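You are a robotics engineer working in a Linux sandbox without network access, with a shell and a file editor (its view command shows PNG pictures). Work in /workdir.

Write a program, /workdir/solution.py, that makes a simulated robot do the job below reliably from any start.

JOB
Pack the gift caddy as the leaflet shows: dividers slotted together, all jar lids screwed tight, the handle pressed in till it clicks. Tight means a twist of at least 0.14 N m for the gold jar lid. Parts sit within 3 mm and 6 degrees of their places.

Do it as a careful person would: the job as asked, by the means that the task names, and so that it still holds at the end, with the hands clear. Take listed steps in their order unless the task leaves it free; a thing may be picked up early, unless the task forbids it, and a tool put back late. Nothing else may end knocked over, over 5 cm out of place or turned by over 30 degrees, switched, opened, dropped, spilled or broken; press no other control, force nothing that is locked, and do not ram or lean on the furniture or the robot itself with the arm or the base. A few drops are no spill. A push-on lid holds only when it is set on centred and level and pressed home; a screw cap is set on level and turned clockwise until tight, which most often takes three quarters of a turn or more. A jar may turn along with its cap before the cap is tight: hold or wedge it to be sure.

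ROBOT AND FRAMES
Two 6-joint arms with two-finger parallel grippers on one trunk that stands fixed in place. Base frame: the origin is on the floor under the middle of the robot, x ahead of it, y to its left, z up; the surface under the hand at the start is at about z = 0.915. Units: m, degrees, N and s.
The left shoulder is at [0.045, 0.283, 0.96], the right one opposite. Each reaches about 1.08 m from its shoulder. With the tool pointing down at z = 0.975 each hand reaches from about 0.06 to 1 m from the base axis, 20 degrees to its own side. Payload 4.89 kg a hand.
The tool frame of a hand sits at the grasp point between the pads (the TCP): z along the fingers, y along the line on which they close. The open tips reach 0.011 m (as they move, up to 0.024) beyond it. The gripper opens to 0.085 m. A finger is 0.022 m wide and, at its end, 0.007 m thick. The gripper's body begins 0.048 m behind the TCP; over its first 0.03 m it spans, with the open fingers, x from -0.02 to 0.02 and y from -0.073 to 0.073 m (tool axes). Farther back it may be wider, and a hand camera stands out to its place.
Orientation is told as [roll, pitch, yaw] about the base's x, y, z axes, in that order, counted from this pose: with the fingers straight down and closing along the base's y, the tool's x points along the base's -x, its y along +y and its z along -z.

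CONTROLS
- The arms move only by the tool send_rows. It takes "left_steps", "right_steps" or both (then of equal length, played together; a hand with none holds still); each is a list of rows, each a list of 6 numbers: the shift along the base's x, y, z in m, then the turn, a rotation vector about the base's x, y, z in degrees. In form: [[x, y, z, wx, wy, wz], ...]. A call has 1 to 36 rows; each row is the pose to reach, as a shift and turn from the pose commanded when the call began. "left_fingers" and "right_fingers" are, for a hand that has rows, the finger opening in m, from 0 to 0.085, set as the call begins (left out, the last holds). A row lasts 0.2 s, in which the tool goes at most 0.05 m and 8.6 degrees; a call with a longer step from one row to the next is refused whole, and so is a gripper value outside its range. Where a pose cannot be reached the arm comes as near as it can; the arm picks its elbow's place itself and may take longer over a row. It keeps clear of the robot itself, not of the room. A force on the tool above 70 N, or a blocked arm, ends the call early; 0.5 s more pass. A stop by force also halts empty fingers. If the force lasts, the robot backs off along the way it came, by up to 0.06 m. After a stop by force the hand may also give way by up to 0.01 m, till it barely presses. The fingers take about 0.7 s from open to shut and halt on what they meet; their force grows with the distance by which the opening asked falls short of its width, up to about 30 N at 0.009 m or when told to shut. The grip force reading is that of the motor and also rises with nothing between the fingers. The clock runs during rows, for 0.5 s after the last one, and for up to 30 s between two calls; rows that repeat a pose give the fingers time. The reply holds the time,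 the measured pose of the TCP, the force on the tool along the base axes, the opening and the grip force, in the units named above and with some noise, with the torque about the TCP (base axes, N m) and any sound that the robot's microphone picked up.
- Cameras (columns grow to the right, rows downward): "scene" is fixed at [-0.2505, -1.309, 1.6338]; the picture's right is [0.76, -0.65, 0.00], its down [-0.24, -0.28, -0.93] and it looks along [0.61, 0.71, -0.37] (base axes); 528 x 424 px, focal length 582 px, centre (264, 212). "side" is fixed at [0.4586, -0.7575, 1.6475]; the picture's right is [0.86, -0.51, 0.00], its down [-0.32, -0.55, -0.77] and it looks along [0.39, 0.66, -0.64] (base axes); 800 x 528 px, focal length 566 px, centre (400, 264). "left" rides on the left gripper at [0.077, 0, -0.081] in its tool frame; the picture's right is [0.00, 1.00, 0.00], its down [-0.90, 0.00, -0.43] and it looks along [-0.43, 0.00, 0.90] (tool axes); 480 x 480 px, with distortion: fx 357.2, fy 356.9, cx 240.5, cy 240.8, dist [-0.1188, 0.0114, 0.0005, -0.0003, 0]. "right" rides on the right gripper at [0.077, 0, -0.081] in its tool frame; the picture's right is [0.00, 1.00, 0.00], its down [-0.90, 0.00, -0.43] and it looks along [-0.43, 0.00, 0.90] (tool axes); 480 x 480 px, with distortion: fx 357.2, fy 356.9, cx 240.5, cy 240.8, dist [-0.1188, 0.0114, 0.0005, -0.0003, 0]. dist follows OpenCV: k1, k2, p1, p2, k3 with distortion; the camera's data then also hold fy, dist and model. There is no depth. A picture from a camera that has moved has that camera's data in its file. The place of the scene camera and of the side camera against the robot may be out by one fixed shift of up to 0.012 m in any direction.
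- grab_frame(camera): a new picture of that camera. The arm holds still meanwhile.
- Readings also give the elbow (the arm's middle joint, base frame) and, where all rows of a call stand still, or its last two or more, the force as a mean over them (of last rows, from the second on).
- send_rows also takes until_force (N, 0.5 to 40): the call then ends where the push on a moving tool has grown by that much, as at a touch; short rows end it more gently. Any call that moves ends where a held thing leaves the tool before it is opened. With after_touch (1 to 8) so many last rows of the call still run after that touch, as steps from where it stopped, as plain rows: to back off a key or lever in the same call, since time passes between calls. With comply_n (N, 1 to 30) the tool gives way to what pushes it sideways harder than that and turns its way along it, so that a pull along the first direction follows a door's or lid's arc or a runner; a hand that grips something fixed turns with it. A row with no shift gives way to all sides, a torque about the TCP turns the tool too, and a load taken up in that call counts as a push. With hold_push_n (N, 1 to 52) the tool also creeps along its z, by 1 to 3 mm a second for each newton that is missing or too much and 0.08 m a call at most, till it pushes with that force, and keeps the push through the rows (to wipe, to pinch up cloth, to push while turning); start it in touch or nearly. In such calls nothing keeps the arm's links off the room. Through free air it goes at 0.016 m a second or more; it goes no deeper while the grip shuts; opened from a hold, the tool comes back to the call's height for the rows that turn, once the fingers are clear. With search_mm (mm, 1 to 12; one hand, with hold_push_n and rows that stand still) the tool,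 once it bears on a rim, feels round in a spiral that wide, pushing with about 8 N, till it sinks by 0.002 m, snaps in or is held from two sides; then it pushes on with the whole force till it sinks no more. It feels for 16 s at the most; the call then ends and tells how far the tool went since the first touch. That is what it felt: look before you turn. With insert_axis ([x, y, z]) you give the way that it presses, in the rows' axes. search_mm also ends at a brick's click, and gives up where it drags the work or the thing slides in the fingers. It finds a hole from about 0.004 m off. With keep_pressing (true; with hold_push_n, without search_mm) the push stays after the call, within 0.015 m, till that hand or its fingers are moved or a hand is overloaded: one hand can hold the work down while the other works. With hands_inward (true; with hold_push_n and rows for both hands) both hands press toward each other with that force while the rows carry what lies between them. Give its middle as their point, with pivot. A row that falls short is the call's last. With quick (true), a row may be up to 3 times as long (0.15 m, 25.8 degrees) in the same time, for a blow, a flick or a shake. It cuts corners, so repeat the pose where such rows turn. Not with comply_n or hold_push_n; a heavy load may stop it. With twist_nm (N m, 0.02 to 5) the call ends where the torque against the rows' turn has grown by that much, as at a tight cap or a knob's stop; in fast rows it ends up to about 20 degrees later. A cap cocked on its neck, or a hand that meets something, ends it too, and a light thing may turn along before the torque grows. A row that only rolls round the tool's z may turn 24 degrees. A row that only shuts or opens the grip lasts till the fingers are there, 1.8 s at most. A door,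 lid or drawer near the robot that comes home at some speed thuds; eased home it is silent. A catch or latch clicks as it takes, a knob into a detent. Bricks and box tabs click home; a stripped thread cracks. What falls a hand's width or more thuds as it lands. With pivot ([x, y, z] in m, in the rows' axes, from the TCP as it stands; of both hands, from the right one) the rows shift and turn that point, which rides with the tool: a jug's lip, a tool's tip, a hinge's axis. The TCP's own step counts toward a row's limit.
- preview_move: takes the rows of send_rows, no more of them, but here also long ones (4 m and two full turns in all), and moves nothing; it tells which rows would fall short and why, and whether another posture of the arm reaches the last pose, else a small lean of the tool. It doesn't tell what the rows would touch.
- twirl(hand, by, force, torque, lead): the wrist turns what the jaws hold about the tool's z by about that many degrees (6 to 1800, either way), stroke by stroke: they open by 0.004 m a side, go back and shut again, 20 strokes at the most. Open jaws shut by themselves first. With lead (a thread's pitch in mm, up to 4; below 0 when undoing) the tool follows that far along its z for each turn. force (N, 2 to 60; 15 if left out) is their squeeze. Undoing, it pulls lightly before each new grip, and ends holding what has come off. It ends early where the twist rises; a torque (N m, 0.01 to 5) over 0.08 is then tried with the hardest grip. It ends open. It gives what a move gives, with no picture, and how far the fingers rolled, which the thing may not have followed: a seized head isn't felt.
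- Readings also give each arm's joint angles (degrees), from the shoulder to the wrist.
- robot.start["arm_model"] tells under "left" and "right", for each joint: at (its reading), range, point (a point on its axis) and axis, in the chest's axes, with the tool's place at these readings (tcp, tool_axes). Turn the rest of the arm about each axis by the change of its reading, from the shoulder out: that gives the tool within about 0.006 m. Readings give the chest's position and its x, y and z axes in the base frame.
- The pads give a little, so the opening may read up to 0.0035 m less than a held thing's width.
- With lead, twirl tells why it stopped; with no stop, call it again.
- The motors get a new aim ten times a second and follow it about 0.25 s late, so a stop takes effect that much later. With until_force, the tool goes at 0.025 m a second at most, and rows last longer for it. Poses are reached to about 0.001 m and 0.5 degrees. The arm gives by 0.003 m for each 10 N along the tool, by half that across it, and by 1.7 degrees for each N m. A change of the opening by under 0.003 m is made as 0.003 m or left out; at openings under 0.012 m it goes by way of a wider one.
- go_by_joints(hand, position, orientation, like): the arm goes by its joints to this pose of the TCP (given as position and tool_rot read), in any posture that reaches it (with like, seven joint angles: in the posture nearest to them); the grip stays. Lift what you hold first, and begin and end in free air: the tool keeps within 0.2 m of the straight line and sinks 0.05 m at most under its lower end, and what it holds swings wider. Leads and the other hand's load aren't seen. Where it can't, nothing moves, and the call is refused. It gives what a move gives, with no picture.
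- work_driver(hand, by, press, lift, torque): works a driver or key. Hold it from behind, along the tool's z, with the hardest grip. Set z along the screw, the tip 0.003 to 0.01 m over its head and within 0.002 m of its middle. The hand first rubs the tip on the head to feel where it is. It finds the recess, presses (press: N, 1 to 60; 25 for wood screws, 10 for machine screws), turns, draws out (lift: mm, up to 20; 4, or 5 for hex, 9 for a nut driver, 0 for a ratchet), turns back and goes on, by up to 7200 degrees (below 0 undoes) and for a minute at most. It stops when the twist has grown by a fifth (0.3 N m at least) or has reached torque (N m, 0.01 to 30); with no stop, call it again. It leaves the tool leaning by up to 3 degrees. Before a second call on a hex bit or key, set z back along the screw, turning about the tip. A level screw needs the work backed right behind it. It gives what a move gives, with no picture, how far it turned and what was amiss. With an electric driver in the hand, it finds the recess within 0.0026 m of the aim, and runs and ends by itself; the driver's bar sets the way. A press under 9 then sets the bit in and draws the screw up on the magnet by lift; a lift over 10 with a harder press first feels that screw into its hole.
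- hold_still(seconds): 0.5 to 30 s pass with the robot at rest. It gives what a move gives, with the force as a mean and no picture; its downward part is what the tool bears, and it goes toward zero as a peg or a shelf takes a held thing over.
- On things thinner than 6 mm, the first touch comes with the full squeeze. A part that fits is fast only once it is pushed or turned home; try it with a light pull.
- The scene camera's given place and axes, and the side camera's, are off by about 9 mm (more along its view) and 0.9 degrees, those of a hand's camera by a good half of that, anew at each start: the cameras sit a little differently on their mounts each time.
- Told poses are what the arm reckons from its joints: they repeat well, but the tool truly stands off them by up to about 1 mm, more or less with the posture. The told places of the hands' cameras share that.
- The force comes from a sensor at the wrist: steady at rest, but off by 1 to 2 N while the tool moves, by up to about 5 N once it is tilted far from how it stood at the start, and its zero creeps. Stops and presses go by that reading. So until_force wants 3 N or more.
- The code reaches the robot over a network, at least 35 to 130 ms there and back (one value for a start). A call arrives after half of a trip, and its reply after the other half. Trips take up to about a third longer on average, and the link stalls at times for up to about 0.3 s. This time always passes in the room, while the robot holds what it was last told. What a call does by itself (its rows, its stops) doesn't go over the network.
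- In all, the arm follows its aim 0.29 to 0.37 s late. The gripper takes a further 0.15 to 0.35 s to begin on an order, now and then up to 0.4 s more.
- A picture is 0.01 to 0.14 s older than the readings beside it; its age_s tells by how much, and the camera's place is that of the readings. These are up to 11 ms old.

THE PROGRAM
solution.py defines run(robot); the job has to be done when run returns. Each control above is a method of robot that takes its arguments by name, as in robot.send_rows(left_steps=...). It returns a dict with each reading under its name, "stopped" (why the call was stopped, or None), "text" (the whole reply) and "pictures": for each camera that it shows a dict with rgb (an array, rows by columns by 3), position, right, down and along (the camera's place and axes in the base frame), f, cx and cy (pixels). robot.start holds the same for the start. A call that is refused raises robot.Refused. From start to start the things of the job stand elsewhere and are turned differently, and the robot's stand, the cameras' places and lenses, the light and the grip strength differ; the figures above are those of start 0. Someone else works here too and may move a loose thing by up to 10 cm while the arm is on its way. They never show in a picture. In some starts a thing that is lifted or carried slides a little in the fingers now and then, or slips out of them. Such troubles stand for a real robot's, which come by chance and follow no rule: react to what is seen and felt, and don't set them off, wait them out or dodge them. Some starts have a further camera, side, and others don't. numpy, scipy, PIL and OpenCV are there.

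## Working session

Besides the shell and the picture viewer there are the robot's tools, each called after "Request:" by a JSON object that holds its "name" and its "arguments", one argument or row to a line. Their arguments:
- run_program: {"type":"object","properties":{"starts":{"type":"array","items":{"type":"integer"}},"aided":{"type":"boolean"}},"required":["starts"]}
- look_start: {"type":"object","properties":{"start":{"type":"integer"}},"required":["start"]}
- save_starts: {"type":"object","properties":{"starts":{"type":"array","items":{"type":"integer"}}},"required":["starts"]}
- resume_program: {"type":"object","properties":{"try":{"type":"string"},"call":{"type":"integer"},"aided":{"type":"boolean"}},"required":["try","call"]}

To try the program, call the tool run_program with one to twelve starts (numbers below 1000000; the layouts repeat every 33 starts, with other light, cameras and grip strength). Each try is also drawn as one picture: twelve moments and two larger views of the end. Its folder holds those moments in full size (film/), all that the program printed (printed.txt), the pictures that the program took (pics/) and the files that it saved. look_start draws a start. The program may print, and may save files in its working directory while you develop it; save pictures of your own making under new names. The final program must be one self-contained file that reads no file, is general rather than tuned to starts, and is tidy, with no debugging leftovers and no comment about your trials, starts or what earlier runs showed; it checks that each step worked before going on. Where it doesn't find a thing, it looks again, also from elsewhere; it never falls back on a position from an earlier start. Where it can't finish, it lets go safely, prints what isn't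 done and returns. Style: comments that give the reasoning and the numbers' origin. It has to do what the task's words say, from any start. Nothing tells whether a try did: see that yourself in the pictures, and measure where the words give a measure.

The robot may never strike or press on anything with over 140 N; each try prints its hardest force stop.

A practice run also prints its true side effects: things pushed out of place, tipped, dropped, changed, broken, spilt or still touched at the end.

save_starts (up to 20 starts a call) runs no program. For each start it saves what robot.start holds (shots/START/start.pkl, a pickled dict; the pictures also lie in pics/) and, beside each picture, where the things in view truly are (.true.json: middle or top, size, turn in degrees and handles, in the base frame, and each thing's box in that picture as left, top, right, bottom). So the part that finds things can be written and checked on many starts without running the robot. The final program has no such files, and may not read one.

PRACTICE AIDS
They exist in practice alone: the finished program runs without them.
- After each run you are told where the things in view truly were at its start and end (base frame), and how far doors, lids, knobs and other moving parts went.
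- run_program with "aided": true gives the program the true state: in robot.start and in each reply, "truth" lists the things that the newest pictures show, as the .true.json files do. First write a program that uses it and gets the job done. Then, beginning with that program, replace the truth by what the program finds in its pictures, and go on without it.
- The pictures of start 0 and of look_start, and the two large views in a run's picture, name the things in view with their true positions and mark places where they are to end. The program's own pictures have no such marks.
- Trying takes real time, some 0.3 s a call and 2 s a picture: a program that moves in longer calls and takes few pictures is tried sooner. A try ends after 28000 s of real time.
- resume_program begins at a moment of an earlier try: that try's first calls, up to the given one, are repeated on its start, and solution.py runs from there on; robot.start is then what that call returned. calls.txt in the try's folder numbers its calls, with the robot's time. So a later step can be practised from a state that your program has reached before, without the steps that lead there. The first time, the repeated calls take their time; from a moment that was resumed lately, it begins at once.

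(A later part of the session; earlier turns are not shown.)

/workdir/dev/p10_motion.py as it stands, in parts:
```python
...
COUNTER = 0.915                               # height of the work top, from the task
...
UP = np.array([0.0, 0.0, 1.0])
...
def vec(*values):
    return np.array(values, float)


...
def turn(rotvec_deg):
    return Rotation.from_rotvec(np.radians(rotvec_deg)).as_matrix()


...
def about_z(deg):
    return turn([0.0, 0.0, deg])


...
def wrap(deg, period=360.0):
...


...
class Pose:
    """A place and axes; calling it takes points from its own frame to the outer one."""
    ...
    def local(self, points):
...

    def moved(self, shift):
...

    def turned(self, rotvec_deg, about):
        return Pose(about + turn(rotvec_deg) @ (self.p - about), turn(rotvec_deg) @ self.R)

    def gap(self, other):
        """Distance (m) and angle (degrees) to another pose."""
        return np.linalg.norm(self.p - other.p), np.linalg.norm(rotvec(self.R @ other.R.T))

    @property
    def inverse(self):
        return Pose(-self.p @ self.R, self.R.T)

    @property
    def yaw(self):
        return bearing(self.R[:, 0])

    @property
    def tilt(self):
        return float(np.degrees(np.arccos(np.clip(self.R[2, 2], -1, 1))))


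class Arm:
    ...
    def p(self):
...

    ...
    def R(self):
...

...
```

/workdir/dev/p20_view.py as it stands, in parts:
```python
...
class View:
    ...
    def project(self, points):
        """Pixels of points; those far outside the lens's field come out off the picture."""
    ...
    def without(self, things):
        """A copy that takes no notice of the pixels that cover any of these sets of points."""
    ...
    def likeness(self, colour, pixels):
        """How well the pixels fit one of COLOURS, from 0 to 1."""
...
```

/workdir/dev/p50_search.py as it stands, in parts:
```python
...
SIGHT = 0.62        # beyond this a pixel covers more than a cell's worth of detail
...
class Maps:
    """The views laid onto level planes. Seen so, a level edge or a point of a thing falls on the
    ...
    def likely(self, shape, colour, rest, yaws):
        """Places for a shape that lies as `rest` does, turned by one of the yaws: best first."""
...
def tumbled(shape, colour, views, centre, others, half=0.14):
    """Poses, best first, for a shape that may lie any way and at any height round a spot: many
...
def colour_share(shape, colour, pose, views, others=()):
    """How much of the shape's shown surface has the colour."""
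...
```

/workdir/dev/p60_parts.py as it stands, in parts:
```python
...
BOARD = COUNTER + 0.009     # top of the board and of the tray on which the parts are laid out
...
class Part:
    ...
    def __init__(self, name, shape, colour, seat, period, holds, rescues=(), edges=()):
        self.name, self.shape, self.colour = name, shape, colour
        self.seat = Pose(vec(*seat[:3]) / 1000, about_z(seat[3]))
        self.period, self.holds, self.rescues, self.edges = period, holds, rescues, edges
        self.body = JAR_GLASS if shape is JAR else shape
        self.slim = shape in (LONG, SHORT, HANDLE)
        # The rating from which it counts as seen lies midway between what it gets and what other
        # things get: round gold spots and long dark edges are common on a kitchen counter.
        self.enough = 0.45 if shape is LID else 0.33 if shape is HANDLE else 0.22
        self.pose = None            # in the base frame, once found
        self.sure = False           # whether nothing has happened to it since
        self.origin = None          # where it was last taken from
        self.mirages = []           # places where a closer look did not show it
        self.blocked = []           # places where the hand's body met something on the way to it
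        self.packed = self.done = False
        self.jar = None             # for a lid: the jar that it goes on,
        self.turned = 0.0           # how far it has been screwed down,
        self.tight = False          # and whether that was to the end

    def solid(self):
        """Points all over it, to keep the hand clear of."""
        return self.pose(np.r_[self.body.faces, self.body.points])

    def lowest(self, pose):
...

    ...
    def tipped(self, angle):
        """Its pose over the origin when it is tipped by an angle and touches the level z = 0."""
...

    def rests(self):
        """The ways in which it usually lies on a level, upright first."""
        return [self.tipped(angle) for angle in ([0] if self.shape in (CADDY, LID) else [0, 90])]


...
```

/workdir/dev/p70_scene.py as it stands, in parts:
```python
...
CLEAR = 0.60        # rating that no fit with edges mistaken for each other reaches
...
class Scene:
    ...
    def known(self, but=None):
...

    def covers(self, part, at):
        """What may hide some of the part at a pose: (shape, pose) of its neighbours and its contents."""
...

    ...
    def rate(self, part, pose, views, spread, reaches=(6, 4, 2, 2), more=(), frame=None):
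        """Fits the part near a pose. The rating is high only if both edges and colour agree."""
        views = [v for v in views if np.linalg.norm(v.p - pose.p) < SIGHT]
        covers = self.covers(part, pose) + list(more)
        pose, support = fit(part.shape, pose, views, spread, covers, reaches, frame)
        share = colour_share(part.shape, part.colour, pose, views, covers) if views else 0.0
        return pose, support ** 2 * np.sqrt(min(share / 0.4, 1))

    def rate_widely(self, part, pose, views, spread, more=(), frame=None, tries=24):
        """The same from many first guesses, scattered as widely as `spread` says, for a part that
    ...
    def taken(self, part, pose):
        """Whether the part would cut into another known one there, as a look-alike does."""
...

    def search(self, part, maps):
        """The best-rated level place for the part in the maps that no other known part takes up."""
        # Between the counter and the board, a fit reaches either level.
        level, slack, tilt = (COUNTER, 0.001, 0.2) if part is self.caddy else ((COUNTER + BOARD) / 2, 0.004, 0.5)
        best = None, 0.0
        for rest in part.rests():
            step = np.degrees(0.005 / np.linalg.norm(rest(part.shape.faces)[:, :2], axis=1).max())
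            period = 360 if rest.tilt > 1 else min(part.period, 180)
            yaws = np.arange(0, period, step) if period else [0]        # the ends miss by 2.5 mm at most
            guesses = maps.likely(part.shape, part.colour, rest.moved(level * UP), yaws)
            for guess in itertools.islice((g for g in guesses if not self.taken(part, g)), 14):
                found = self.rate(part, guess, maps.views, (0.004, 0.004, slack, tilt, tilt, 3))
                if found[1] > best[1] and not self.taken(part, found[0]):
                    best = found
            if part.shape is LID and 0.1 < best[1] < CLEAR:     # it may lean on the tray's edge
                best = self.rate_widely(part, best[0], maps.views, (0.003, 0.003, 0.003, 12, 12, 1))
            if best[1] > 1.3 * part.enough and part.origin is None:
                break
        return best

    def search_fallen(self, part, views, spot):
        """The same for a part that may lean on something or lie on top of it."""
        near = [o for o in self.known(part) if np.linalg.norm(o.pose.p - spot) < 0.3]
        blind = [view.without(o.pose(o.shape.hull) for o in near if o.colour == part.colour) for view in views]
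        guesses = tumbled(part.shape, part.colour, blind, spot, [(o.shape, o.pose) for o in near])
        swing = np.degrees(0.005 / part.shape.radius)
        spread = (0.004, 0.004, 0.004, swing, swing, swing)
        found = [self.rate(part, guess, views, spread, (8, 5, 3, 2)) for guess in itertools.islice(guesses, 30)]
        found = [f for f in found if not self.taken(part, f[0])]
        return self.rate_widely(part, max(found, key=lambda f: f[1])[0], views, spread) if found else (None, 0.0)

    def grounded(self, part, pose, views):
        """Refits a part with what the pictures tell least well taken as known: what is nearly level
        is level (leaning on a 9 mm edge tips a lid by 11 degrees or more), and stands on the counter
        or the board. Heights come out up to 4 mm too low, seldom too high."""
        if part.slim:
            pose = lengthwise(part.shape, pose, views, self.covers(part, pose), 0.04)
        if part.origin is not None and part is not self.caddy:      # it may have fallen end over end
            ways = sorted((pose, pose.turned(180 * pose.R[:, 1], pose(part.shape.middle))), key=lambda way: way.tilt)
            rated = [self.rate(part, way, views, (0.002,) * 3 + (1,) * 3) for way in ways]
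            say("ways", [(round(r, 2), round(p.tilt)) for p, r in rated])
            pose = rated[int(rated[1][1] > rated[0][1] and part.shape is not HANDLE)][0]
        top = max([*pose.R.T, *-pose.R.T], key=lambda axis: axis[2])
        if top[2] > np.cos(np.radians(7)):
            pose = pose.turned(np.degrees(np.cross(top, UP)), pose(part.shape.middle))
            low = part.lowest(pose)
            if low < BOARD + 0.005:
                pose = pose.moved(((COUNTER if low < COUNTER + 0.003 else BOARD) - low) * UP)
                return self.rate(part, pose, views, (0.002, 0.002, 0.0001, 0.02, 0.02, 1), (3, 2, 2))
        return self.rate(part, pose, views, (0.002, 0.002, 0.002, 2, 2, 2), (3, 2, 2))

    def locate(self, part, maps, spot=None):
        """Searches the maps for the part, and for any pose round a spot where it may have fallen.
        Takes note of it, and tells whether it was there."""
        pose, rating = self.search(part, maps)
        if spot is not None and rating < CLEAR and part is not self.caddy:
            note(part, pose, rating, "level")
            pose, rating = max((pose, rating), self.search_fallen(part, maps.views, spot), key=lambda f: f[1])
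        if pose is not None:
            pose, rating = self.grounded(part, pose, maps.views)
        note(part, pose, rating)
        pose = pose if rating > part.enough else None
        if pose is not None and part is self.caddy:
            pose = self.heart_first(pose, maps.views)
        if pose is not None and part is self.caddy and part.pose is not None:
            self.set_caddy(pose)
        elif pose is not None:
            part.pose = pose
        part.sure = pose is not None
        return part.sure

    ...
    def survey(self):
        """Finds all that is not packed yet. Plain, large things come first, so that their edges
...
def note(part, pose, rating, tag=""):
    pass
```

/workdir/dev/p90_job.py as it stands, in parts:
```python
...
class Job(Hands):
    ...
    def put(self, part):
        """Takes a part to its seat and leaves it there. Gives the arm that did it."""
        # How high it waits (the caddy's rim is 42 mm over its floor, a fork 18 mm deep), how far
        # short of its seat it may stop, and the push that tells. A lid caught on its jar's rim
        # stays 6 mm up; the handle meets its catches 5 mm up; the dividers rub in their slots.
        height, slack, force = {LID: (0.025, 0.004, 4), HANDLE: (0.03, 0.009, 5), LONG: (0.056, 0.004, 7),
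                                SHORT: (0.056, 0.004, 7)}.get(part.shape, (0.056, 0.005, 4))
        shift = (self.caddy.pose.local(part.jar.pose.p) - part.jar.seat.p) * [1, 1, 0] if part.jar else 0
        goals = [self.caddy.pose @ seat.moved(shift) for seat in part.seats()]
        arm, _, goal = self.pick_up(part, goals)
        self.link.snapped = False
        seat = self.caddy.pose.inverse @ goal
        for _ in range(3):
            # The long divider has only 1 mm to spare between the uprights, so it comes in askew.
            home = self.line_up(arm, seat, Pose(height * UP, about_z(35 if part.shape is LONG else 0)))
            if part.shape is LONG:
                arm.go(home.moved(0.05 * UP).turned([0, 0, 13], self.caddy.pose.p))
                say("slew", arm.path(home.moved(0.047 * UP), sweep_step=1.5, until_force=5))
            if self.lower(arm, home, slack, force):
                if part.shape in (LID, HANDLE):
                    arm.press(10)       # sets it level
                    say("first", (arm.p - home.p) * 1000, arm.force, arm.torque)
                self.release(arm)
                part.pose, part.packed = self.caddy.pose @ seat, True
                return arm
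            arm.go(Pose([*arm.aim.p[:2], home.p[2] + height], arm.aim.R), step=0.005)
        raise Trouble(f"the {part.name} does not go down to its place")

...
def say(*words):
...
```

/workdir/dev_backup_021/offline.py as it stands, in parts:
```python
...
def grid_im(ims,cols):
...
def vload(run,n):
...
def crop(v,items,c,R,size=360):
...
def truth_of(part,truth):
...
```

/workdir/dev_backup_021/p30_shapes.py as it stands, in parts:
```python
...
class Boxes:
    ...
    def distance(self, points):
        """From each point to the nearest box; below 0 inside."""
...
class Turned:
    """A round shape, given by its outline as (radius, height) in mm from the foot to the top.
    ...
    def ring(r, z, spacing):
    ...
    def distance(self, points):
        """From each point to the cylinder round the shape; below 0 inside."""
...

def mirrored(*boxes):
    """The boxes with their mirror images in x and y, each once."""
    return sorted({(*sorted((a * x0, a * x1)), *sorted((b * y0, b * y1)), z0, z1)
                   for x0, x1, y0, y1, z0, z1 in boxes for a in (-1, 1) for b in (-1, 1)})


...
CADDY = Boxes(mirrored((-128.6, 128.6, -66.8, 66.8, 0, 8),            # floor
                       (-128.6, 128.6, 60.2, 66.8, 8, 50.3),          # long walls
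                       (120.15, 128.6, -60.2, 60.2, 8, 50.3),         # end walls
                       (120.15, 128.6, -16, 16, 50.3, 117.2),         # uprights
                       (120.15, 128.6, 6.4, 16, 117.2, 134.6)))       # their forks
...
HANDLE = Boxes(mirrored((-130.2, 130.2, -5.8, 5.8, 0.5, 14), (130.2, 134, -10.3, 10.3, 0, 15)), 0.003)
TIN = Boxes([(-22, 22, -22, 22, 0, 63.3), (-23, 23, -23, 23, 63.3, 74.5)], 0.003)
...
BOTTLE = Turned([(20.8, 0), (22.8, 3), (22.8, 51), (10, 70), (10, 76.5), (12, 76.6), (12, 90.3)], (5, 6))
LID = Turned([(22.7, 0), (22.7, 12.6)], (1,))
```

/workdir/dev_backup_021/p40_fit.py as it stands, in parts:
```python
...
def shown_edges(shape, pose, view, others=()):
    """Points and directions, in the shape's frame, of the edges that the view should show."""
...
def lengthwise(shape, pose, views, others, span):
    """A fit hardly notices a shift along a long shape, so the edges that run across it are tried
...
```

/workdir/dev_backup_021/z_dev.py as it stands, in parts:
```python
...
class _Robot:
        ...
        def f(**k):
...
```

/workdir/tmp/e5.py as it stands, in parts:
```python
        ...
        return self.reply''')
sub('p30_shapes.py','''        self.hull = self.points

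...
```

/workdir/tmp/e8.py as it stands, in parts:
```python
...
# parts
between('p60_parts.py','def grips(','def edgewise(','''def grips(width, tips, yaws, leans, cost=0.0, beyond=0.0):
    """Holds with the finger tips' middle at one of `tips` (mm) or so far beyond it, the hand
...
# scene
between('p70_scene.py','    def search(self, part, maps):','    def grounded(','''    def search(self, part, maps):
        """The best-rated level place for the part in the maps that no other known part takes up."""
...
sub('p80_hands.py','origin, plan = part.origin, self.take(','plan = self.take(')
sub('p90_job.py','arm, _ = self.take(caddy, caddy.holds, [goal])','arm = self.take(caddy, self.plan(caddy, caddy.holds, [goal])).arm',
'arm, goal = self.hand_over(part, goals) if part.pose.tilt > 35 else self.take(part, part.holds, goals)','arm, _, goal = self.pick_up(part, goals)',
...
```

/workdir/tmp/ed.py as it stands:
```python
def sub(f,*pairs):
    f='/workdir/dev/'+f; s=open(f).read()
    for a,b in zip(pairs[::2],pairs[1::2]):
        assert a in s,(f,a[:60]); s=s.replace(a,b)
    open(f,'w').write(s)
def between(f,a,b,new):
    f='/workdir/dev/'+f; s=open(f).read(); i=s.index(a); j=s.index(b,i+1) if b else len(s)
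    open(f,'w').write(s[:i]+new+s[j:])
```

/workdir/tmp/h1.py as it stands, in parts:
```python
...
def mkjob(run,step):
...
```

View /workdir/tmp/a.png

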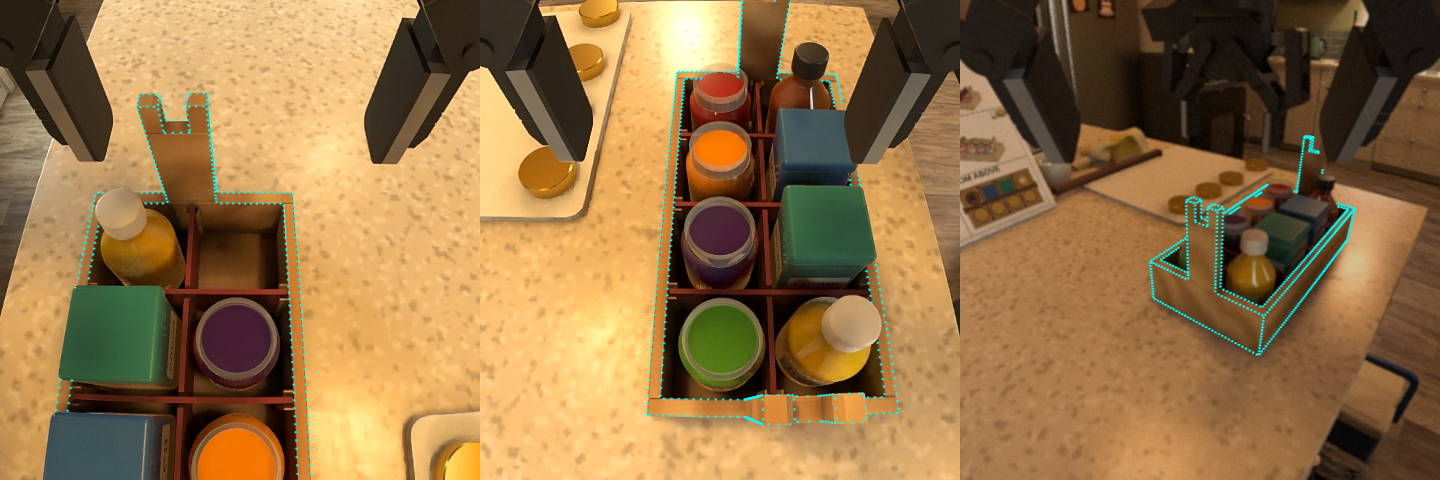

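```bash
cd /workdir/tmp && cat > e9.py <<'E'
from ed import *
sub('p30_shapes.py','''def mirrored(''','''class Cup(Turned):
    """A round shape that is open at its foot, with walls of 1.5 mm. From that side, the far edge
    of its inner floor shows as well."""

    def edges(self, eye):
        points, tangents = super().edges(eye)
        radius, depth = self.outline[-1] - 0.0015
        floor, along = self.ring(radius, depth, self.spacing)
        mouth = floor + (eye - floor) * depth / (depth - min(eye[2], -1e-6))
        shown = np.hypot(mouth[:, 0], mouth[:, 1]) < radius - 0.002
        return np.r_[points, floor[shown & (eye[2] < 0)]], np.r_[tangents, along[shown & (eye[2] < 0)]]


def mirrored(''','LID = Turned([(22.7, 0), (22.7, 12.6)], (1,))','LID = Cup([(22.7, 0), (22.7, 12.6)], (0, 1))')
sub('p60_parts.py','''        """The ways in which it usually lies on a level, upright first."""
        return [self.tipped(angle) for angle in ([0] if self.shape in (CADDY, LID) else [0, 90])]''',
'''        """The ways in which it usually lies on a level, upright first."""
        return [self.tipped(angle) for angle in {CADDY: [0], LID: [0, 180][:1 + self.handled]}.get(self.shape, [0, 90])]''',
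'''        self.origin = None          # where it was last taken from
''','''        self.origin = None          # where it was last taken from
''','''    def solid(self):''','''    @property
    def handled(self):
        return self.origin is not None

    def solid(self):''')
sub('p70_scene.py','''        share = colour_share(part.shape, part.colour, pose, views, covers) if views else 0.0
''','''        if part is self.caddy and part.done:    # filled, it shows little but shadow; its many edges suffice
            return pose, support ** 2
        share = colour_share(part.shape, part.colour, pose, views, covers) if views else 0.0
''','and part.origin is None:','and not part.handled:',
'''        found = [self.rate(part, guess, views, spread, (8, 5, 3, 2)) for guess in itertools.islice(guesses, 30)]
        found = [f for f in found if not self.taken(part, f[0])]
        return self.rate_widely(part, max(found, key=lambda f: f[1])[0], views, spread) if found else (None, 0.0)
''','''        found = [self.rate(part, guess, views, spread, (8, 5, 3, 2)) for guess in itertools.islice(guesses, 30)]
        found.append(self.rate_widely(part, max(found, key=lambda f: f[1] * self.credit(part, f[0]))[0], views, spread))
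        return max(((pose, rating * self.credit(part, pose)) for pose, rating in found), key=lambda f: f[1])

    def credit(self, part, pose):
        """How far a pose can be believed. With all its freedoms a fit gains about a tenth by chance,
        and a part stays aslant or aloft only on something, which is seldom a thing not known."""
        hull = pose(np.r_[part.body.hull, part.body.faces])
        if self.taken(part, pose) or hull[:, 2].min() < COUNTER - 0.006:
            return 0.0
        propped = any(o.body.distance(o.pose.local(hull)).min() < 0.005 for o in self.known(part))
        lying = np.abs(pose.R[2]).max() > 0.99 if part.period else min(abs(wrap(pose.tilt, 90)), 90) < 8
        return 0.9 if propped or (lying and hull[:, 2].min() < BOARD + 0.005) else 0.65
''','min(abs(wrap(pose.tilt, 90)), 90) < 8','abs(wrap(pose.tilt, 90)) < 8',
'''        if part.slim:
            pose = lengthwise(part.shape, pose, views, self.covers(part, pose), 0.04)
        if part.origin is not None and part is not self.caddy: ''','''        if part.slim or part is self.caddy:
            pose = lengthwise(part.shape, pose, views, self.covers(part, pose), 0.04)
        if part.handled and part is not self.caddy: ''',
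'''            pose = rated[int(rated[1][1] > rated[0][1] and part.shape is not HANDLE)][0]
''','''            # An open lid has all the edges of a closed one; the handle is the same both ways up.
            pose = rated[int(rated[1][1] > {LID: 0.85, HANDLE: np.inf}.get(part.shape, 1.0) * rated[0][1])][0]
''')
sub('p90_job.py','LID: (0.025, 0.004, 4)','LID: (0.025, 0.0065, 4)','''A lid caught on its jar's rim
        # stays 6 mm up;''','''A lid meets its thread 2 mm up,
        # and its jar's rim 9.5 mm up;''')
E
python e9.py && cat > h4.py <<'E'
from h1 import *
import offline
offline.say=lambda *w: print('     ',*w)
def show(part,pose,r,tag=''):
    if pose is None: return print('     ',tag,'none')
    c=pose(part.shape.middle); ts=truth_of(part,V[-1].truth); t=min(ts,key=lambda t:np.linalg.norm(c[:2]-t['centre'][:2])) if ts else None
    print('     ',tag,f'r={r:.2f} tilt {pose.tilt:.0f}',(np.round((c-t['centre'])*1000,1),t['tilt']) if t else '')
offline.note=show
CASES=[('022_start18',6,4,(164,166,168),(0.70,0.082)),('022_start18',7,5,(216,218,220),(0.697,0.03)),('022_start18',10,8,(304,306,308),(0.839,-0.335)),('022_start18',10,8,(320,322,324),(0.9,-0.38)),
 ('022_start18',15,13,(600,602,604),(0.759,-0.275)),('022_start18',15,13,(621,623,625),(0.6,-0.378)),('022_start18',15,13,(632,634,636),(0.6,-0.378)),
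 ('021_start4',4,2,(152,154,156),(0.62,0.25)),('021_start4',4,2,(127,129,131),(0.62,0.2)),('022_start0',9,7,(224,226,228),(0.912,-0.388))]
def case(run,step,k,ns,xy,ims):
    global V
    job=mkjob(run,step); part=job.parts[k]; V=[vload('/workdir/runs/'+run,n) for n in ns]
    part.origin=part.pose; last=vec(*xy,COUNTER); t=time.time(); print(run,part.name,ns)
    ok=job.locate(part,Maps(V,last[:2]-.16,last[:2]+.16),last); print('      ',ok,round(time.time()-t,1),'s')
    ims+= [crop(v,[(part.shape,part.pose)],part.pose(part.shape.middle),900*part.shape.radius+12,200) for v in V[:2]]
if __name__=='__main__':
    ims=[]
    for c in CASES: case(*c,ims)
    cv2.imwrite('a.png',grid_im(ims,6))
E
python h4.py
```

```text
022_start18 cocoa tin (164, 166, 168)
      level r=0.13 tilt 90 (array([-15.2,   0.2, -13.1]), 42)
      ways [(np.float64(0.48), 41), (np.float64(0.35), 139)]
       r=0.48 tilt 41 (array([ 0. ,  0.8, -2.5]), 42)
       True 4.5 s
022_start18 tea tin (216, 218, 220)
      level r=0.12 tilt 90 (array([ -3.8,  14.4, -10.7]), 38)
      ways [(np.float64(0.25), 24), (np.float64(0.18), 155)]
       r=0.25 tilt 24 (array([ 1.7,  7.4, -5.5]), 38)
       True 5.0 s
022_start18 strawberry jar (304, 306, 308)
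      level r=0.21 tilt 0 (array([ 2.8, -1.8, -5.9]), 0)
      ways [(np.float64(0.15), 38), (np.float64(0.45), 142)]
       r=0.45 tilt 142 (array([10.6, -4. , -7.1]), 0)
       True 4.1 s
022_start18 strawberry jar (320, 322, 324)
      level r=0.44 tilt 0 (array([-0.1, -1.3, -3.7]), 0)
      ways [(np.float64(0.43), 0), (np.float64(0.29), 180)]
       r=0.44 tilt 0 (array([-0.2, -1.3, -3.5]), 0)
       True 4.0 s
022_start18 lid 2 (600, 602, 604)
      ways [(np.float64(0.86), 0), (np.float64(0.59), 180)]
       r=0.88 tilt 0 (array([-0.8, -0.9,  0.3]), 0)
       True 0.9 s
022_start18 lid 2 (621, 623, 625)
      level r=0.60 tilt 178 (array([ 0.2, -1. , -0.8]), 180)
      ways [(np.float64(0.52), 2), (np.float64(0.6), 178)]
       r=0.59 tilt 180 (array([-0.3, -0.7,  0.3]), 180)
       True 3.4 s
022_start18 lid 2 (632, 634, 636)
      level r=0.54 tilt 5 (array([-0.9, -1.8, -1.5]), 180)
      ways [(np.float64(0.55), 5), (np.float64(0.46), 176)]
       r=0.45 tilt 0 (array([-0.8, -1.2,  0.3]), 180)
       True 3.8 s
021_start4 short divider 2 (152, 154, 156)
      level r=0.51 tilt 0 (array([-0.2, -0.7, -1.4]), 180)
      ways [(np.float64(0.51), 1), (np.float64(0.62), 179)]
       r=0.58 tilt 180 (array([-0.8, -0.6, -0.1]), 180)
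       True 3.6 s
021_start4 short divider 2 (127, 129, 131)
      ways [(np.float64(0.74), 90), (np.float64(0.93), 90)]
       r=0.82 tilt 90 (array([-1.2,  0.3,  0.5]), 90)
       True 1.4 s
022_start0 honey (224, 226, 228)
      ways [(np.float64(0.61), 0), (np.float64(0.08), 180)]
       r=0.63 tilt 0 (array([-0.5, -0.9, -0.9]), 0)
       True 1.6 s
```

View /workdir/tmp/a.png

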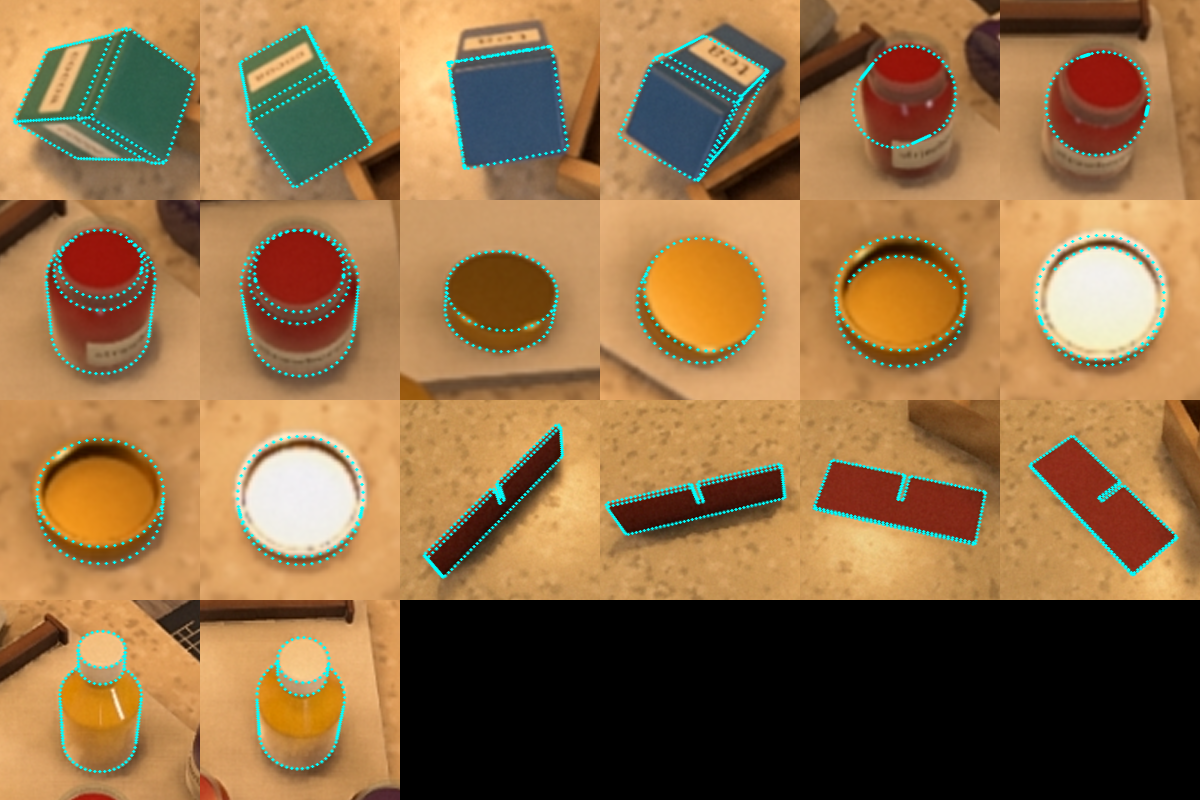

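```bash
cd /workdir/tmp && cat > e10.py <<'E'
from ed import *
between('p30_shapes.py','class Cup(','def mirrored(','''class Cup(Turned):
    """A round shape that is open at its foot, with walls of 1.8 mm. From that side, its inner
    rim and the far edge of its floor show as well."""

    def edges(self, eye):
        points, tangents = super().edges(eye)
        if eye[2] >= 0:
            return points, tangents
        radius, depth = self.outline[-1] - 0.0018
        floor, along = self.ring(radius, depth, self.spacing)
        mouth = floor + (eye - floor) * depth / (depth - eye[2])
        shown = np.hypot(mouth[:, 0], mouth[:, 1]) < radius - 0.002
        return np.r_[points, floor[shown], floor[shown] * [1, 1, 0]], np.r_[tangents, along[shown], along[shown]]


''')
between('p70_scene.py','    def search(self, part, maps):','        if pose is not None and part is self.caddy:','''    def search(self, part, maps):
        """For each way in which the part usually lies, the best-rated place in the maps that no
        other known part takes up."""
        # Between the counter and the board, a fit reaches either level.
        level, slack, tilt = (COUNTER, 0.001, 0.2) if part is self.caddy else ((COUNTER + BOARD) / 2, 0.004, 0.5)
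        for rest in part.rests():
            step = np.degrees(0.005 / np.linalg.norm(rest(part.shape.faces)[:, :2], axis=1).max())
            period = 360 if 1 < rest.tilt < 179 else min(part.period, 180)
            yaws = np.arange(0, period, step) if period else [0]        # the ends miss by 2.5 mm at most
            guesses = maps.likely(part.shape, part.colour, rest.moved(level * UP), yaws)
            found = [self.rate(part, guess, maps.views, (0.004, 0.004, slack, tilt, tilt, 3))
                     for guess in itertools.islice((g for g in guesses if not self.taken(part, g)), 14)]
            pose, rating = max((f for f in found if not self.taken(part, f[0])), key=lambda f: f[1], default=(None, 0))
            if part.shape is LID and 0.1 < rating < CLEAR:      # it may lean on the tray's edge
                pose, rating = self.rate_widely(part, pose, maps.views, (0.003, 0.003, 0.003, 12, 12, 1))
            if pose is not None:
                yield pose
            if rating > 1.3 * part.enough and not part.handled:
                break

    def search_fallen(self, part, views, spot):
        """The likeliest poses round a spot for a part that may lean on something or lie on top of it."""
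        near = [o for o in self.known(part) if np.linalg.norm(o.pose.p - spot) < 0.3]
        blind = [view.without(o.pose(o.shape.hull) for o in near if o.colour == part.colour) for view in views]
        guesses = tumbled(part.shape, part.colour, blind, spot, [(o.shape, o.pose) for o in near])
        swing = np.degrees(0.006 / part.shape.radius)
        spread = (0.005, 0.005, 0.005, swing, swing, swing)
        found = [self.rate(part, guess, views, spread, (8, 5, 3, 2)) for guess in itertools.islice(guesses, 40)]
        found.sort(key=lambda f: -self.evidence(part, *f, views))
        return [self.rate_widely(part, pose, views, spread)[0] for pose, _ in found[:4]]

    def evidence(self, part, pose, rating, views):
        """Ranks rival poses of a part by how much outline the pictures bear out, beyond the third
        that any pose gets by chance. A part stays aslant or aloft only on something, and that
        is seldom a thing not known."""
        hull = pose(np.r_[part.body.hull, part.body.faces])
        if hull[:, 2].min() < COUNTER - 0.006 or self.taken(part, pose):
            return -np.inf
        level = np.abs(pose.R[2]).max() > 0.99 if part.period else abs(wrap(pose.tilt, 90)) < 8
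        if not (level and hull[:, 2].min() < BOARD + 0.005):
            propped = any(o.body.distance(o.pose.local(hull)).min() < 0.005 for o in self.known(part))
            rating *= 0.9 if propped else 0.65
        pixels = [view.project(pose(shown_edges(part.shape, pose, view, self.covers(part, pose))[0]))
                  for view in views if np.linalg.norm(view.p - pose.p) < SIGHT]
        return sum(len(np.unique(np.round(p / 3), axis=0)) for p in pixels) * (np.sqrt(rating) - 0.35)

    def grounded(self, part, pose, views):
        """Refits a part with what the pictures tell least well taken as known: what is nearly level
        is level (leaning on a 9 mm edge tips a lid by 11 degrees or more), and stands on the counter
        or the board. Heights come out up to 4 mm too low, seldom too high."""
        if part.slim or part is self.caddy:
            pose = lengthwise(part.shape, pose, views, self.covers(part, pose), 0.04)
        top = max([*pose.R.T, *-pose.R.T], key=lambda axis: axis[2])
        if top[2] > np.cos(np.radians(7)):
            pose = pose.turned(np.degrees(np.cross(top, UP)), pose(part.shape.middle))
            low = part.lowest(pose)
            if low < BOARD + 0.005:
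                pose = pose.moved(((COUNTER if low < COUNTER + 0.003 else BOARD) - low) * UP)
                return self.rate(part, pose, views, (0.002, 0.002, 0.0001, 0.02, 0.02, 1), (3, 2, 2))
        return self.rate(part, pose, views, (0.002, 0.002, 0.002, 2, 2, 2), (3, 2, 2))

    def locate(self, part, maps, spot=None):
        """Searches the maps for the part, and for any pose round a spot where it may have fallen.
        Takes note of it, and tells whether it was there."""
        views, poses = maps.views, list(self.search(part, maps))
        if spot is not None and part is not self.caddy:
            poses += self.search_fallen(part, views, spot)
        if part.handled and part is not self.caddy:     # it may have fallen end over end
            poses += [pose.turned(180 * pose.R[:, 1], pose(part.shape.middle)) for pose in poses]
        found = [self.grounded(part, pose, views) for pose in poses if part.shape is not HANDLE or pose.tilt < 135]
        say("rivals", [(round(r, 2), round(p.tilt), round(max(self.evidence(part, p, r, views), -99))) for p, r in found])
        pose, rating = max(found, key=lambda f: self.evidence(part, *f, views), default=(None, 0))
        note(part, pose, rating)
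        pose = pose if rating > part.enough else None
''')
E
python e10.py && sed -i 's/(round(r, 2), round(p.tilt)/(round(float(r), 2), round(p.tilt)/' ../dev/p70_scene.py && python h4.py
```

```text
022_start18 cocoa tin (164, 166, 168)
      rivals [(0.1, 0, -9), (0.14, 90, 7), (0.47, 41, 122), (0.14, 171, 0), (0.37, 141, 91), (0.2, 7, -99), (0.09, 180, -15), (0.13, 90, 2), (0.35, 140, 84), (0.13, 9, -4), (0.49, 41, 126), (0.12, 171, -99)]
       r=0.49 tilt 41 (array([-0.1,  0.7, -1.8]), 42)
       True 6.2 s
022_start18 tea tin (216, 218, 220)
      rivals [(0.06, 0, -31), (0.11, 90, -6), (0.26, 24, -99), (0.17, 160, 12), (0.17, 27, 18), (0.24, 27, 45), (0.05, 180, -37), (0.07, 90, -27), (0.22, 157, -99), (0.16, 20, 10), (0.23, 154, 43), (0.2, 154, -99)]
       r=0.24 tilt 27 (array([ 0.4,  9.3, -4. ]), 38)
       True 6.6 s
022_start18 strawberry jar (304, 306, 308)
      rivals [(0.44, 0, 91), (0.12, 90, 0), (0.39, 146, -99), (0.46, 141, -99), (0.41, 129, 28), (0.38, 149, 25), (0.22, 180, 23), (0.09, 90, -12), (0.13, 34, -20), (0.14, 39, -16), (0.11, 51, -25), (0.15, 30, -14)]
       r=0.44 tilt 0 (array([-0.3, -1.1, -3.5]), 0)
       True 6.2 s
022_start18 strawberry jar (320, 322, 324)
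      rivals [(0.43, 0, 97), (0.07, 90, -22), (0.44, 0, 99), (0.43, 0, 97), (0.44, 0, 99), (0.4, 156, -99), (0.19, 180, 16), (0.05, 90, -38), (0.19, 180, 16), (0.18, 180, 15), (0.18, 180, 14), (0.1, 24, -34)]
       r=0.44 tilt 0 (array([-0.2, -1.4, -3.5]), 0)
       True 6.4 s
022_start18 lid 2 (600, 602, 604)
      rivals [(0.88, 0, 105), (0.57, 180, 94), (0.87, 0, 104), (0.88, 0, 105), (0.88, 0, 103), (0.56, 180, 92), (0.57, 180, 94), (0.87, 0, 104), (0.56, 180, 92), (0.56, 180, 94), (0.58, 180, 94), (0.87, 0, 105)]
       r=0.87 tilt 0 (array([-0.9, -0.9,  0.3]), 0)
       True 3.7 s
022_start18 lid 2 (621, 623, 625)
      rivals [(0.51, 0, 63), (0.56, 180, 92), (0.57, 180, 93), (0.56, 180, 90), (0.58, 180, 94), (0.57, 180, 94), (0.58, 180, 94), (0.49, 0, 61), (0.51, 0, 62), (0.51, 0, 63), (0.53, 0, 66), (0.54, 0, 67)]
       r=0.57 tilt 180 (array([-0.1, -0.8,  0.3]), 180)
       True 4.2 s
022_start18 lid 2 (632, 634, 636)
      rivals [(0.45, 0, 55), (0.6, 180, 96), (0.59, 180, 95), (0.58, 180, 95), (0.59, 180, 94), (0.57, 180, 94), (0.6, 180, 95), (0.5, 0, 59), (0.5, 0, 61), (0.5, 0, 61), (0.49, 0, 61), (0.49, 0, 61)]
       r=0.60 tilt 180 (array([-0.3, -1.1,  0.3]), 180)
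       True 5.8 s
021_start4 short divider 2 (152, 154, 156)
      rivals [(0.49, 0, 136), (0.3, 90, 71), (0.58, 180, 159), (0.58, 180, 159), (0.49, 0, 137), (0.49, 0, 137), (0.57, 180, 158), (0.25, 90, 58), (0.49, 0, 138), (0.49, 0, 138), (0.57, 180, 159), (0.58, 180, 158)]
       r=0.58 tilt 180 (array([-0.8, -0.6, -0.1]), 180)
       True 5.2 s
021_start4 short divider 2 (127, 129, 131)
      rivals [(0.11, 0, -7), (0.83, 90, 192), (0.82, 90, 191), (0.82, 90, 190), (0.82, 90, 190), (0.82, 90, 190), (0.12, 180, -2), (0.66, 90, 161), (0.66, 90, 160), (0.65, 90, 159), (0.65, 90, 159), (0.66, 90, 160)]
       r=0.83 tilt 90 (array([-1.2,  0.3,  0.5]), 90)
       True 4.0 s
022_start0 honey (224, 226, 228)
      rivals [(0.62, 0, 117), (0.09, 90, -10), (0.15, 163, -7), (0.14, 163, -8), (0.12, 158, -13), (0.15, 161, -7), (0.08, 180, -16), (0.05, 90, -29), (0.07, 17, -33), (0.07, 17, -35), (0.07, 21, -35), (0.06, 19, -40)]
       r=0.62 tilt 0 (array([-0.5, -0.9, -0.9]), 0)
       True 7.2 s
```

```bash
cd /workdir/tmp && cat > h5.py <<'E'
from h4 import *
run,step,k,ns,xy=CASES[1]
job=mkjob(run,step); part=job.parts[k]; V=[vload('/workdir/runs/'+run,n) for n in ns]
T=Pose([0.6984,0.1076,0.929],about_z(27.3)@turn([36.8,0,0]))
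T=max((job.rate(part,Pose([0.6984,0.1076,0.929],about_z(27.3)@turn([s*36.8,0,0])),V,(.003,.003,.003,3,3,3)) for s in(1,-1)),key=lambda f:f[1]); print(T[1]); T=T[0]
spot=vec(*xy,COUNTER)
near=[o for o in job.known(part) if np.linalg.norm(o.pose.p-spot)<.3]
for g in itertools.islice(tumbled(part.shape,part.colour,V,spot,[(o.shape,o.pose) for o in near]),40):
    p,r=job.rate(part,g,V,(.005,.005,.005,7,7,7),(8,5,3,2))
    print(np.round((g(TIN.middle)-T(TIN.middle))*1000),round(np.degrees(np.arccos(abs(g.R[:,2]@T.R[:,2])))),round(r,2),end=' | ')
ims=[]
for v in V:
    px=np.moveaxis(np.mgrid[:480,:480][::-1],0,-1).astype(float); L=v.likeness('tea',px)
    ims.append(crop(v,[(TIN,T)],T(TIN.middle),70,240)); w=copy.copy(v); w.rgb=np.uint8(np.dstack([L]*3)*255); ims.append(crop(w,[(TIN,T)],T(TIN.middle),70,240))
cv2.imwrite('a.png',grid_im(ims,6))
E
python h5.py
```

```text
0.5219719231050135
[ 1. 15. -3.] 35 0.16 | [-1. 14.  0.] 34 0.19 | [-2. 15.  3.] 35 0.15 | [-6. 13. -2.] 25 0.16 | [-2. 21.  0.] 50 0.05 | [-3. 11. -6.] 33 0.12 | [-6. 15. 12.] 30 0.17 | [-0. 25. -3.] 58 0.07 | [-4. 12. -4.] 32 0.12 | [-7. 13. -1.] 41 0.07 | [-4. 14. 16.] 37 0.15 | [-4. 12. -3.] 22 0.16 | [-2. 16. 11.] 35 0.09 | [ 1. 15. -4.] 36 0.14 | [ 6. 18.  0.] 49 0.06 | [-4. 16. 11.] 40 0.1 | [-5. 13. -1.] 28 0.04 | [-3. 15.  2.] 42 0.1 | [-9. 15. 19.] 27 0.12 | [-0. 21. -6.] 48 0.07 | [-2. 17.  2.] 25 0.13 | [ 2. 17.  6.] 49 0.08 | [-2. 15.  3.] 37 0.12 | [-2. 15. 14.] 44 0.1 | [-2. 17. -0.] 26 0.16 | [-5. 17. -2.] 51 0.07 | [ 0. 17.  0.] 37 0.13 | [-5. 12. 15.] 37 0.12 | [-8. 13.  3.] 32 0.08 | [-7. 11. 22.] 40 0.14 | [-6. 16. 13.] 25 0.13 | [-5. 19.  4.] 54 0.12 | [-8. 15. 21.] 28 0.16 | [-7. 11.  8.] 35 0.13 | [-2. 18. -4.] 40 0.1 | [-5. 15. 15.] 29 0.11 | [-5. 16.  9.] 27 0.18 | [-5. 17.  0.] 38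 0.06 | [-2. 22. -6.] 53 0.09 | [ 0. 19.  0.] 54 0.09 | 
```

View /workdir/tmp/a.png

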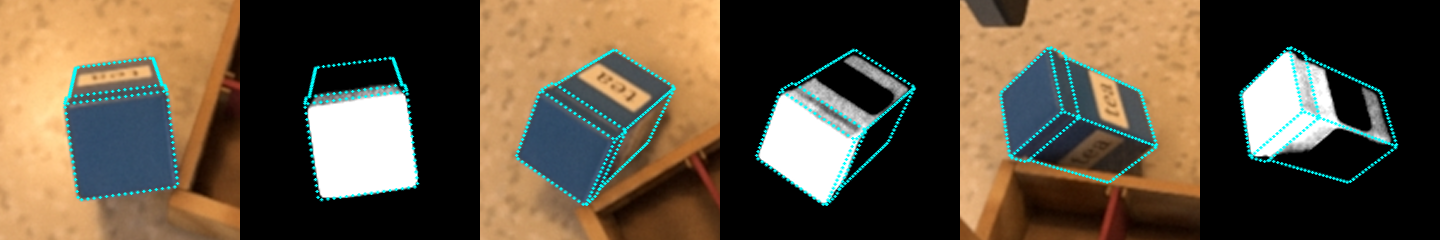

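```bash
cd /workdir/tmp && cat > e11.py <<'E'
from ed import *
between('p70_scene.py','        swing = np.degrees(0.006 / part.shape.radius)','    def evidence(','''        rng, swing = np.random.default_rng(0), np.degrees(0.006 / part.shape.radius)

        def judged(guess):
            pose, rating = self.rate(part, guess, views, (0.005, 0.005, 0.005, swing, swing, swing), (8, 5, 3, 2))
            return self.evidence(part, pose, rating, views), pose

        # Labels and shade leave the colour's guess up to 35 degrees off, with one face right at
        # best. So the six best are swung about their corners at random, and keep what fits better.
        best = sorted(map(judged, itertools.islice(guesses, 30)), key=lambda b: -b[0])[:6]
        for _ in range(30):
            best = [max(b, judged(b[1].turned(rng.normal(size=3) * 1.5 * swing, b[1](rng.choice(part.shape.hull)))),
                        key=lambda b: b[0]) for b in best]
        return [pose for _, pose in best]

''')
sub('p70_scene.py','''        if spot is not None and part is not self.caddy:
            poses +=''','''        plain = any(self.grounded(part, pose, views)[1] > 0.75 for pose in poses if spot is not None)
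        if spot is not None and part is not self.caddy and not plain:
            poses +=''')
E
python e11.py && python h4.py | grep -v rivals | paste - - -
```

```text
022_start18 cocoa tin (164, 166, 168)	       r=0.48 tilt 41 (array([ 0. ,  0.8, -2.4]), 42)	       True 8.2 s
022_start18 tea tin (216, 218, 220)	       r=0.52 tilt 37 (array([ 0.3,  0.2, -1.8]), 38)	       True 8.6 s
022_start18 strawberry jar (304, 306, 308)	       r=0.44 tilt 0 (array([-0.3, -1.1, -3.5]), 0)	       True 7.9 s
022_start18 strawberry jar (320, 322, 324)	       r=0.44 tilt 0 (array([-0.2, -1.3, -3.5]), 0)	       True 8.6 s
022_start18 lid 2 (600, 602, 604)	       r=0.88 tilt 0 (array([-0.9, -0.9,  0.3]), 0)	       True 1.2 s
022_start18 lid 2 (621, 623, 625)	       r=0.60 tilt 180 (array([-0.2, -1. ,  0.3]), 180)	       True 6.3 s
022_start18 lid 2 (632, 634, 636)	       r=0.58 tilt 180 (array([-0.3, -1.1,  0.3]), 180)	       True 6.9 s
021_start4 short divider 2 (152, 154, 156)	       r=0.58 tilt 180 (array([-0.8, -0.6, -0.1]), 180)	       True 8.2 s
021_start4 short divider 2 (127, 129, 131)	       r=0.83 tilt 90 (array([-1.2,  0.3,  0.5]), 90)	       True 1.3 s
022_start0 honey (224, 226, 228)	       r=0.62 tilt 0 (array([-0.5, -0.9, -0.9]), 0)	       True 9.2 s
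```

```bash
cd /workdir/tmp && cat > sv.py <<'E'
from h1 import *
import offline
def survey_test(run):
    R='/workdir/runs/'+run; ns=sorted(int(f[-8:-4]) for f in glob.glob(R+'/v*.pkl'))[10:22]
    V=[vload(R,n) for n in ns]; job=mkjob(run,0); job.overview=lambda:V
    T=[t for v in V for t in v.truth]; out=[]; bad=[]
    def show(part,pose,r,tag=''):
        if pose is None or r<=part.enough: return bad.append((part.name,'none',round(r,2)))
        c=pose(part.shape.middle); ts=truth_of(part,T)
        out.append(round(float(r),2))
        if not ts: return
        t=min(ts,key=lambda t:np.linalg.norm(c[:2]-t['centre'][:2])); e=np.linalg.norm(c[:2]-t['centre'][:2])
        if (e>.003 or abs(pose.tilt-t['tilt'])>4 or (part.period and abs(wrap(pose.yaw-t['yaw'],part.period))>3)) and not(part.shape is LID and e>.04): bad.append((part.name,round(e*1000,1),round(pose.tilt),t['tilt'],round(wrap(pose.yaw-t['yaw'],part.period or 360))))
    offline.note=show; t=time.time(); job.survey(); print(run,round(time.time()-t),'s',out,bad,flush=True)
if __name__=='__main__':
    for run in sys.argv[1:]: survey_test(run)
E
(python sv.py 017_start1 017_start3 017_start6 019_start2 019_start5 > sv1.txt 2>&1 &) ; python sv.py 020_start4 020_start7 020_start10 022_start0 022_start18 022_start29; sleep 5; cat sv1.txt
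```

```text
020_start4 27 s [0.52, 0.38, 0.47, 0.28, 0.55, 0.47, 0.4, 0.43, 0.51, 0.77, 0.71, 0.77, 0.71, 0.68, 0.57, 0.57, 0.49, 0.73] []
020_start7 25 s [0.59, 0.47, 0.51, 0.33, 0.44, 0.58, 0.49, 0.54, 0.57, 0.81, 0.79, 0.8, 0.77, 0.6, 0.59, 0.56, 0.49, 0.8] []
020_start10 26 s [0.62, 0.44, 0.46, 0.37, 0.5, 0.44, 0.38, 0.48, 0.51, 0.71, 0.72, 0.77, 0.73, 0.62, 0.59, 0.5, 0.41, 0.73] [('blueberry jar', np.float64(3.4), 90, 90, -180)]
022_start0 24 s [0.55, 0.47, 0.58, 0.39, 0.46, 0.54, 0.49, 0.51, 0.57, 0.84, 0.77, 0.8, 0.78, 0.54, 0.62, 0.41, 0.38, 0.75] [('caddy', np.float64(0.5), 0, 0, 180)]
022_start18 26 s [0.53, 0.37, 0.42, 0.34, 0.42, 0.44, 0.42, 0.46, 0.46, 0.77, 0.77, 0.7, 0.74, 0.57, 0.47, 0.43, 0.33, 0.73] [('caddy', np.float64(0.4), 0, 0, -180)]
022_start29 28 s [0.48, 0.29, 0.39, 0.3, 0.45, 0.44, 0.39, 0.52, 0.44, 0.84, 0.77, 0.77, 0.76, 0.47, 0.4, 0.26, 0.24, 0.64] []
017_start1 33 s [0.45, 0.44, 0.42, 0.24, 0.34, 0.35, 0.33, 0.43, 0.36, 0.52, 0.5, 0.46, 0.57, 0.66, 0.75] [('caddy', np.float64(1.3), 0, 0, -180), ('tea tin', np.float64(7.0), 0, 0, 6), ('long divider', np.float64(59.2), 0, 0, -1), ('short divider 1', 'none', np.float64(0.17)), ('short divider 2', 'none', np.float64(0.17)), ('short divider 3', 'none', np.float64(0.17))]
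017_start3 32 s [0.5, 0.47, 0.28, 0.25, 0.45, 0.42, 0.36, 0.43, 0.43, 0.73, 0.52, 0.47, 0.27, 0.3, 0.71] [('caddy', np.float64(0.7), 0, 0, -180), ('cocoa tin', np.float64(3.6), 0, 0, -2), ('tea tin', np.float64(7.1), 0, 0, 1), ('lid 4', 'none', np.float64(0.4)), ('long divider', np.float64(60.3), 0, 0, 1), ('short divider 2', 'none', np.float64(0.14)), ('short divider 3', 'none', np.float64(0.14))]
017_start6 34 s [0.44, 0.37, 0.42, 0.34, 0.29, 0.33, 0.32, 0.46, 0.47, 0.62] [('caddy', np.float64(0.8), 0, 0, -180), ('cocoa tin', np.float64(7.7), 0, 0, -1), ('tea tin', np.float64(4.7), 0, 0, -1), ('maple syrup', 'none', np.float64(0.17)), ('apricot jar', 'none', np.float64(0.17)), ('lid 1', 'none', np.float64(0.36)), ('lid 2', 'none', np.float64(0.36)), ('lid 3', 'none', np.float64(0.36)), ('lid 4', 'none', np.float64(0.36)), ('short divider 2', 'none', np.float64(0.11)), ('short divider 3', 'none', np.float64(0.11))]
019_start2 47 s [0.38, 0.22, 0.32, 0.26] [('caddy', np.float64(2.2), 0, 0, 179), ('cocoa tin', 'none', np.float64(0.13)), ('tea tin', 'none', np.float64(0.06)), ('maple syrup', np.float64(257.8), 0, 0, 93), ('honey', np.float64(20.8), 0, 0, 93), ('strawberry jar', 'none', np.float64(0.19)), ('apricot jar', np.float64(179.1), 90, 0, 83), ('blueberry jar', 'none', np.float64(0.21)), ('mint jar', 'none', np.float64(0.17)), ('lid 1', 'none', np.float64(0.36)), ('lid 2', 'none', np.float64(0.36)), ('lid 3', 'none', np.float64(0.36)), ('lid 4', 'none', np.float64(0.36)), ('long divider', 'none', np.float64(0.12)), ('short divider 1', 'none', np.float64(0.1)), ('short divider 2', 'none', np.float64(0.1)), ('short divider 3', 'none', np.float64(0.1)), ('handle', 'none', np.float64(0.22))]
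```

```bash
cd /workdir/tmp && sed -i "s|    V=\[vload(R,n) for n in ns\]|    ns=ns if run>'020' else (12,14,16,18,20,22,34,36,38,40,42,44)\n    V=[vload(R,n) for n in ns]|; s|if (e>.003 or|if part.shape is not CADDY and (e>.003 or|" sv.py && (python sv.py 017_start1 017_start3 017_start6 > sv1.txt 2>&1 &) ; python sv.py 019_start2 019_start5; sleep 28; cat sv1.txt
```

```text
017_start1 25 s [0.58, 0.42, 0.48, 0.27, 0.35, 0.44, 0.39, 0.43, 0.44, 0.78, 0.7, 0.75, 0.64, 0.46, 0.61, 0.52, 0.47, 0.76] []
019_start5 32 s [0.28, 0.26, 0.48, 0.32, 0.35, 0.39, 0.42] [('cocoa tin', np.float64(5.2), 0, 0, -3), ('tea tin', 'none', np.float64(0.09)), ('maple syrup', 'none', np.float64(0.19)), ('strawberry jar', np.float64(9.6), 0, 0, 83), ('blueberry jar', 'none', 0), ('mint jar', 'none', np.float64(0.21)), ('lid 1', 'none', np.float64(0.35)), ('lid 2', 'none', np.float64(0.35)), ('lid 3', 'none', np.float64(0.35)), ('lid 4', 'none', np.float64(0.35)), ('long divider', 'none', np.float64(0.1)), ('short divider 1', np.float64(145.8), 0, 0, -2), ('short divider 2', 'none', np.float64(0.09)), ('short divider 3', 'none', np.float64(0.09))]Traceback (most recent call last):
  File "/workdir/tmp/sv.py", line 17, in <module>
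    for run in sys.argv[1:]: survey_test(run)
                             ~~~~~~~~~~~^^^^^
  File "/workdir/tmp/sv.py", line 6, in survey_test
    V=[vload(R,n) for n in ns]; job=mkjob(run,0); job.overview=lambda:V
       ~~~~~^^^^^
  File "/workdir/dev/offline.py", line 41, in vload
    d=pickle.load(open(f'{run}/v{n:04d}.pkl','rb')); v=mkview(d,d['mount'],d['gain']); v.truth=d['truth']; v.arm=d['arm']; return v
                  ~~~~^^^^^^^^^^^^^^^^^^^^^^^^^^^^
FileNotFoundError: [Errno 2] No such file or directory: '/workdir/runs/019_start2/v0042.pkl'
```

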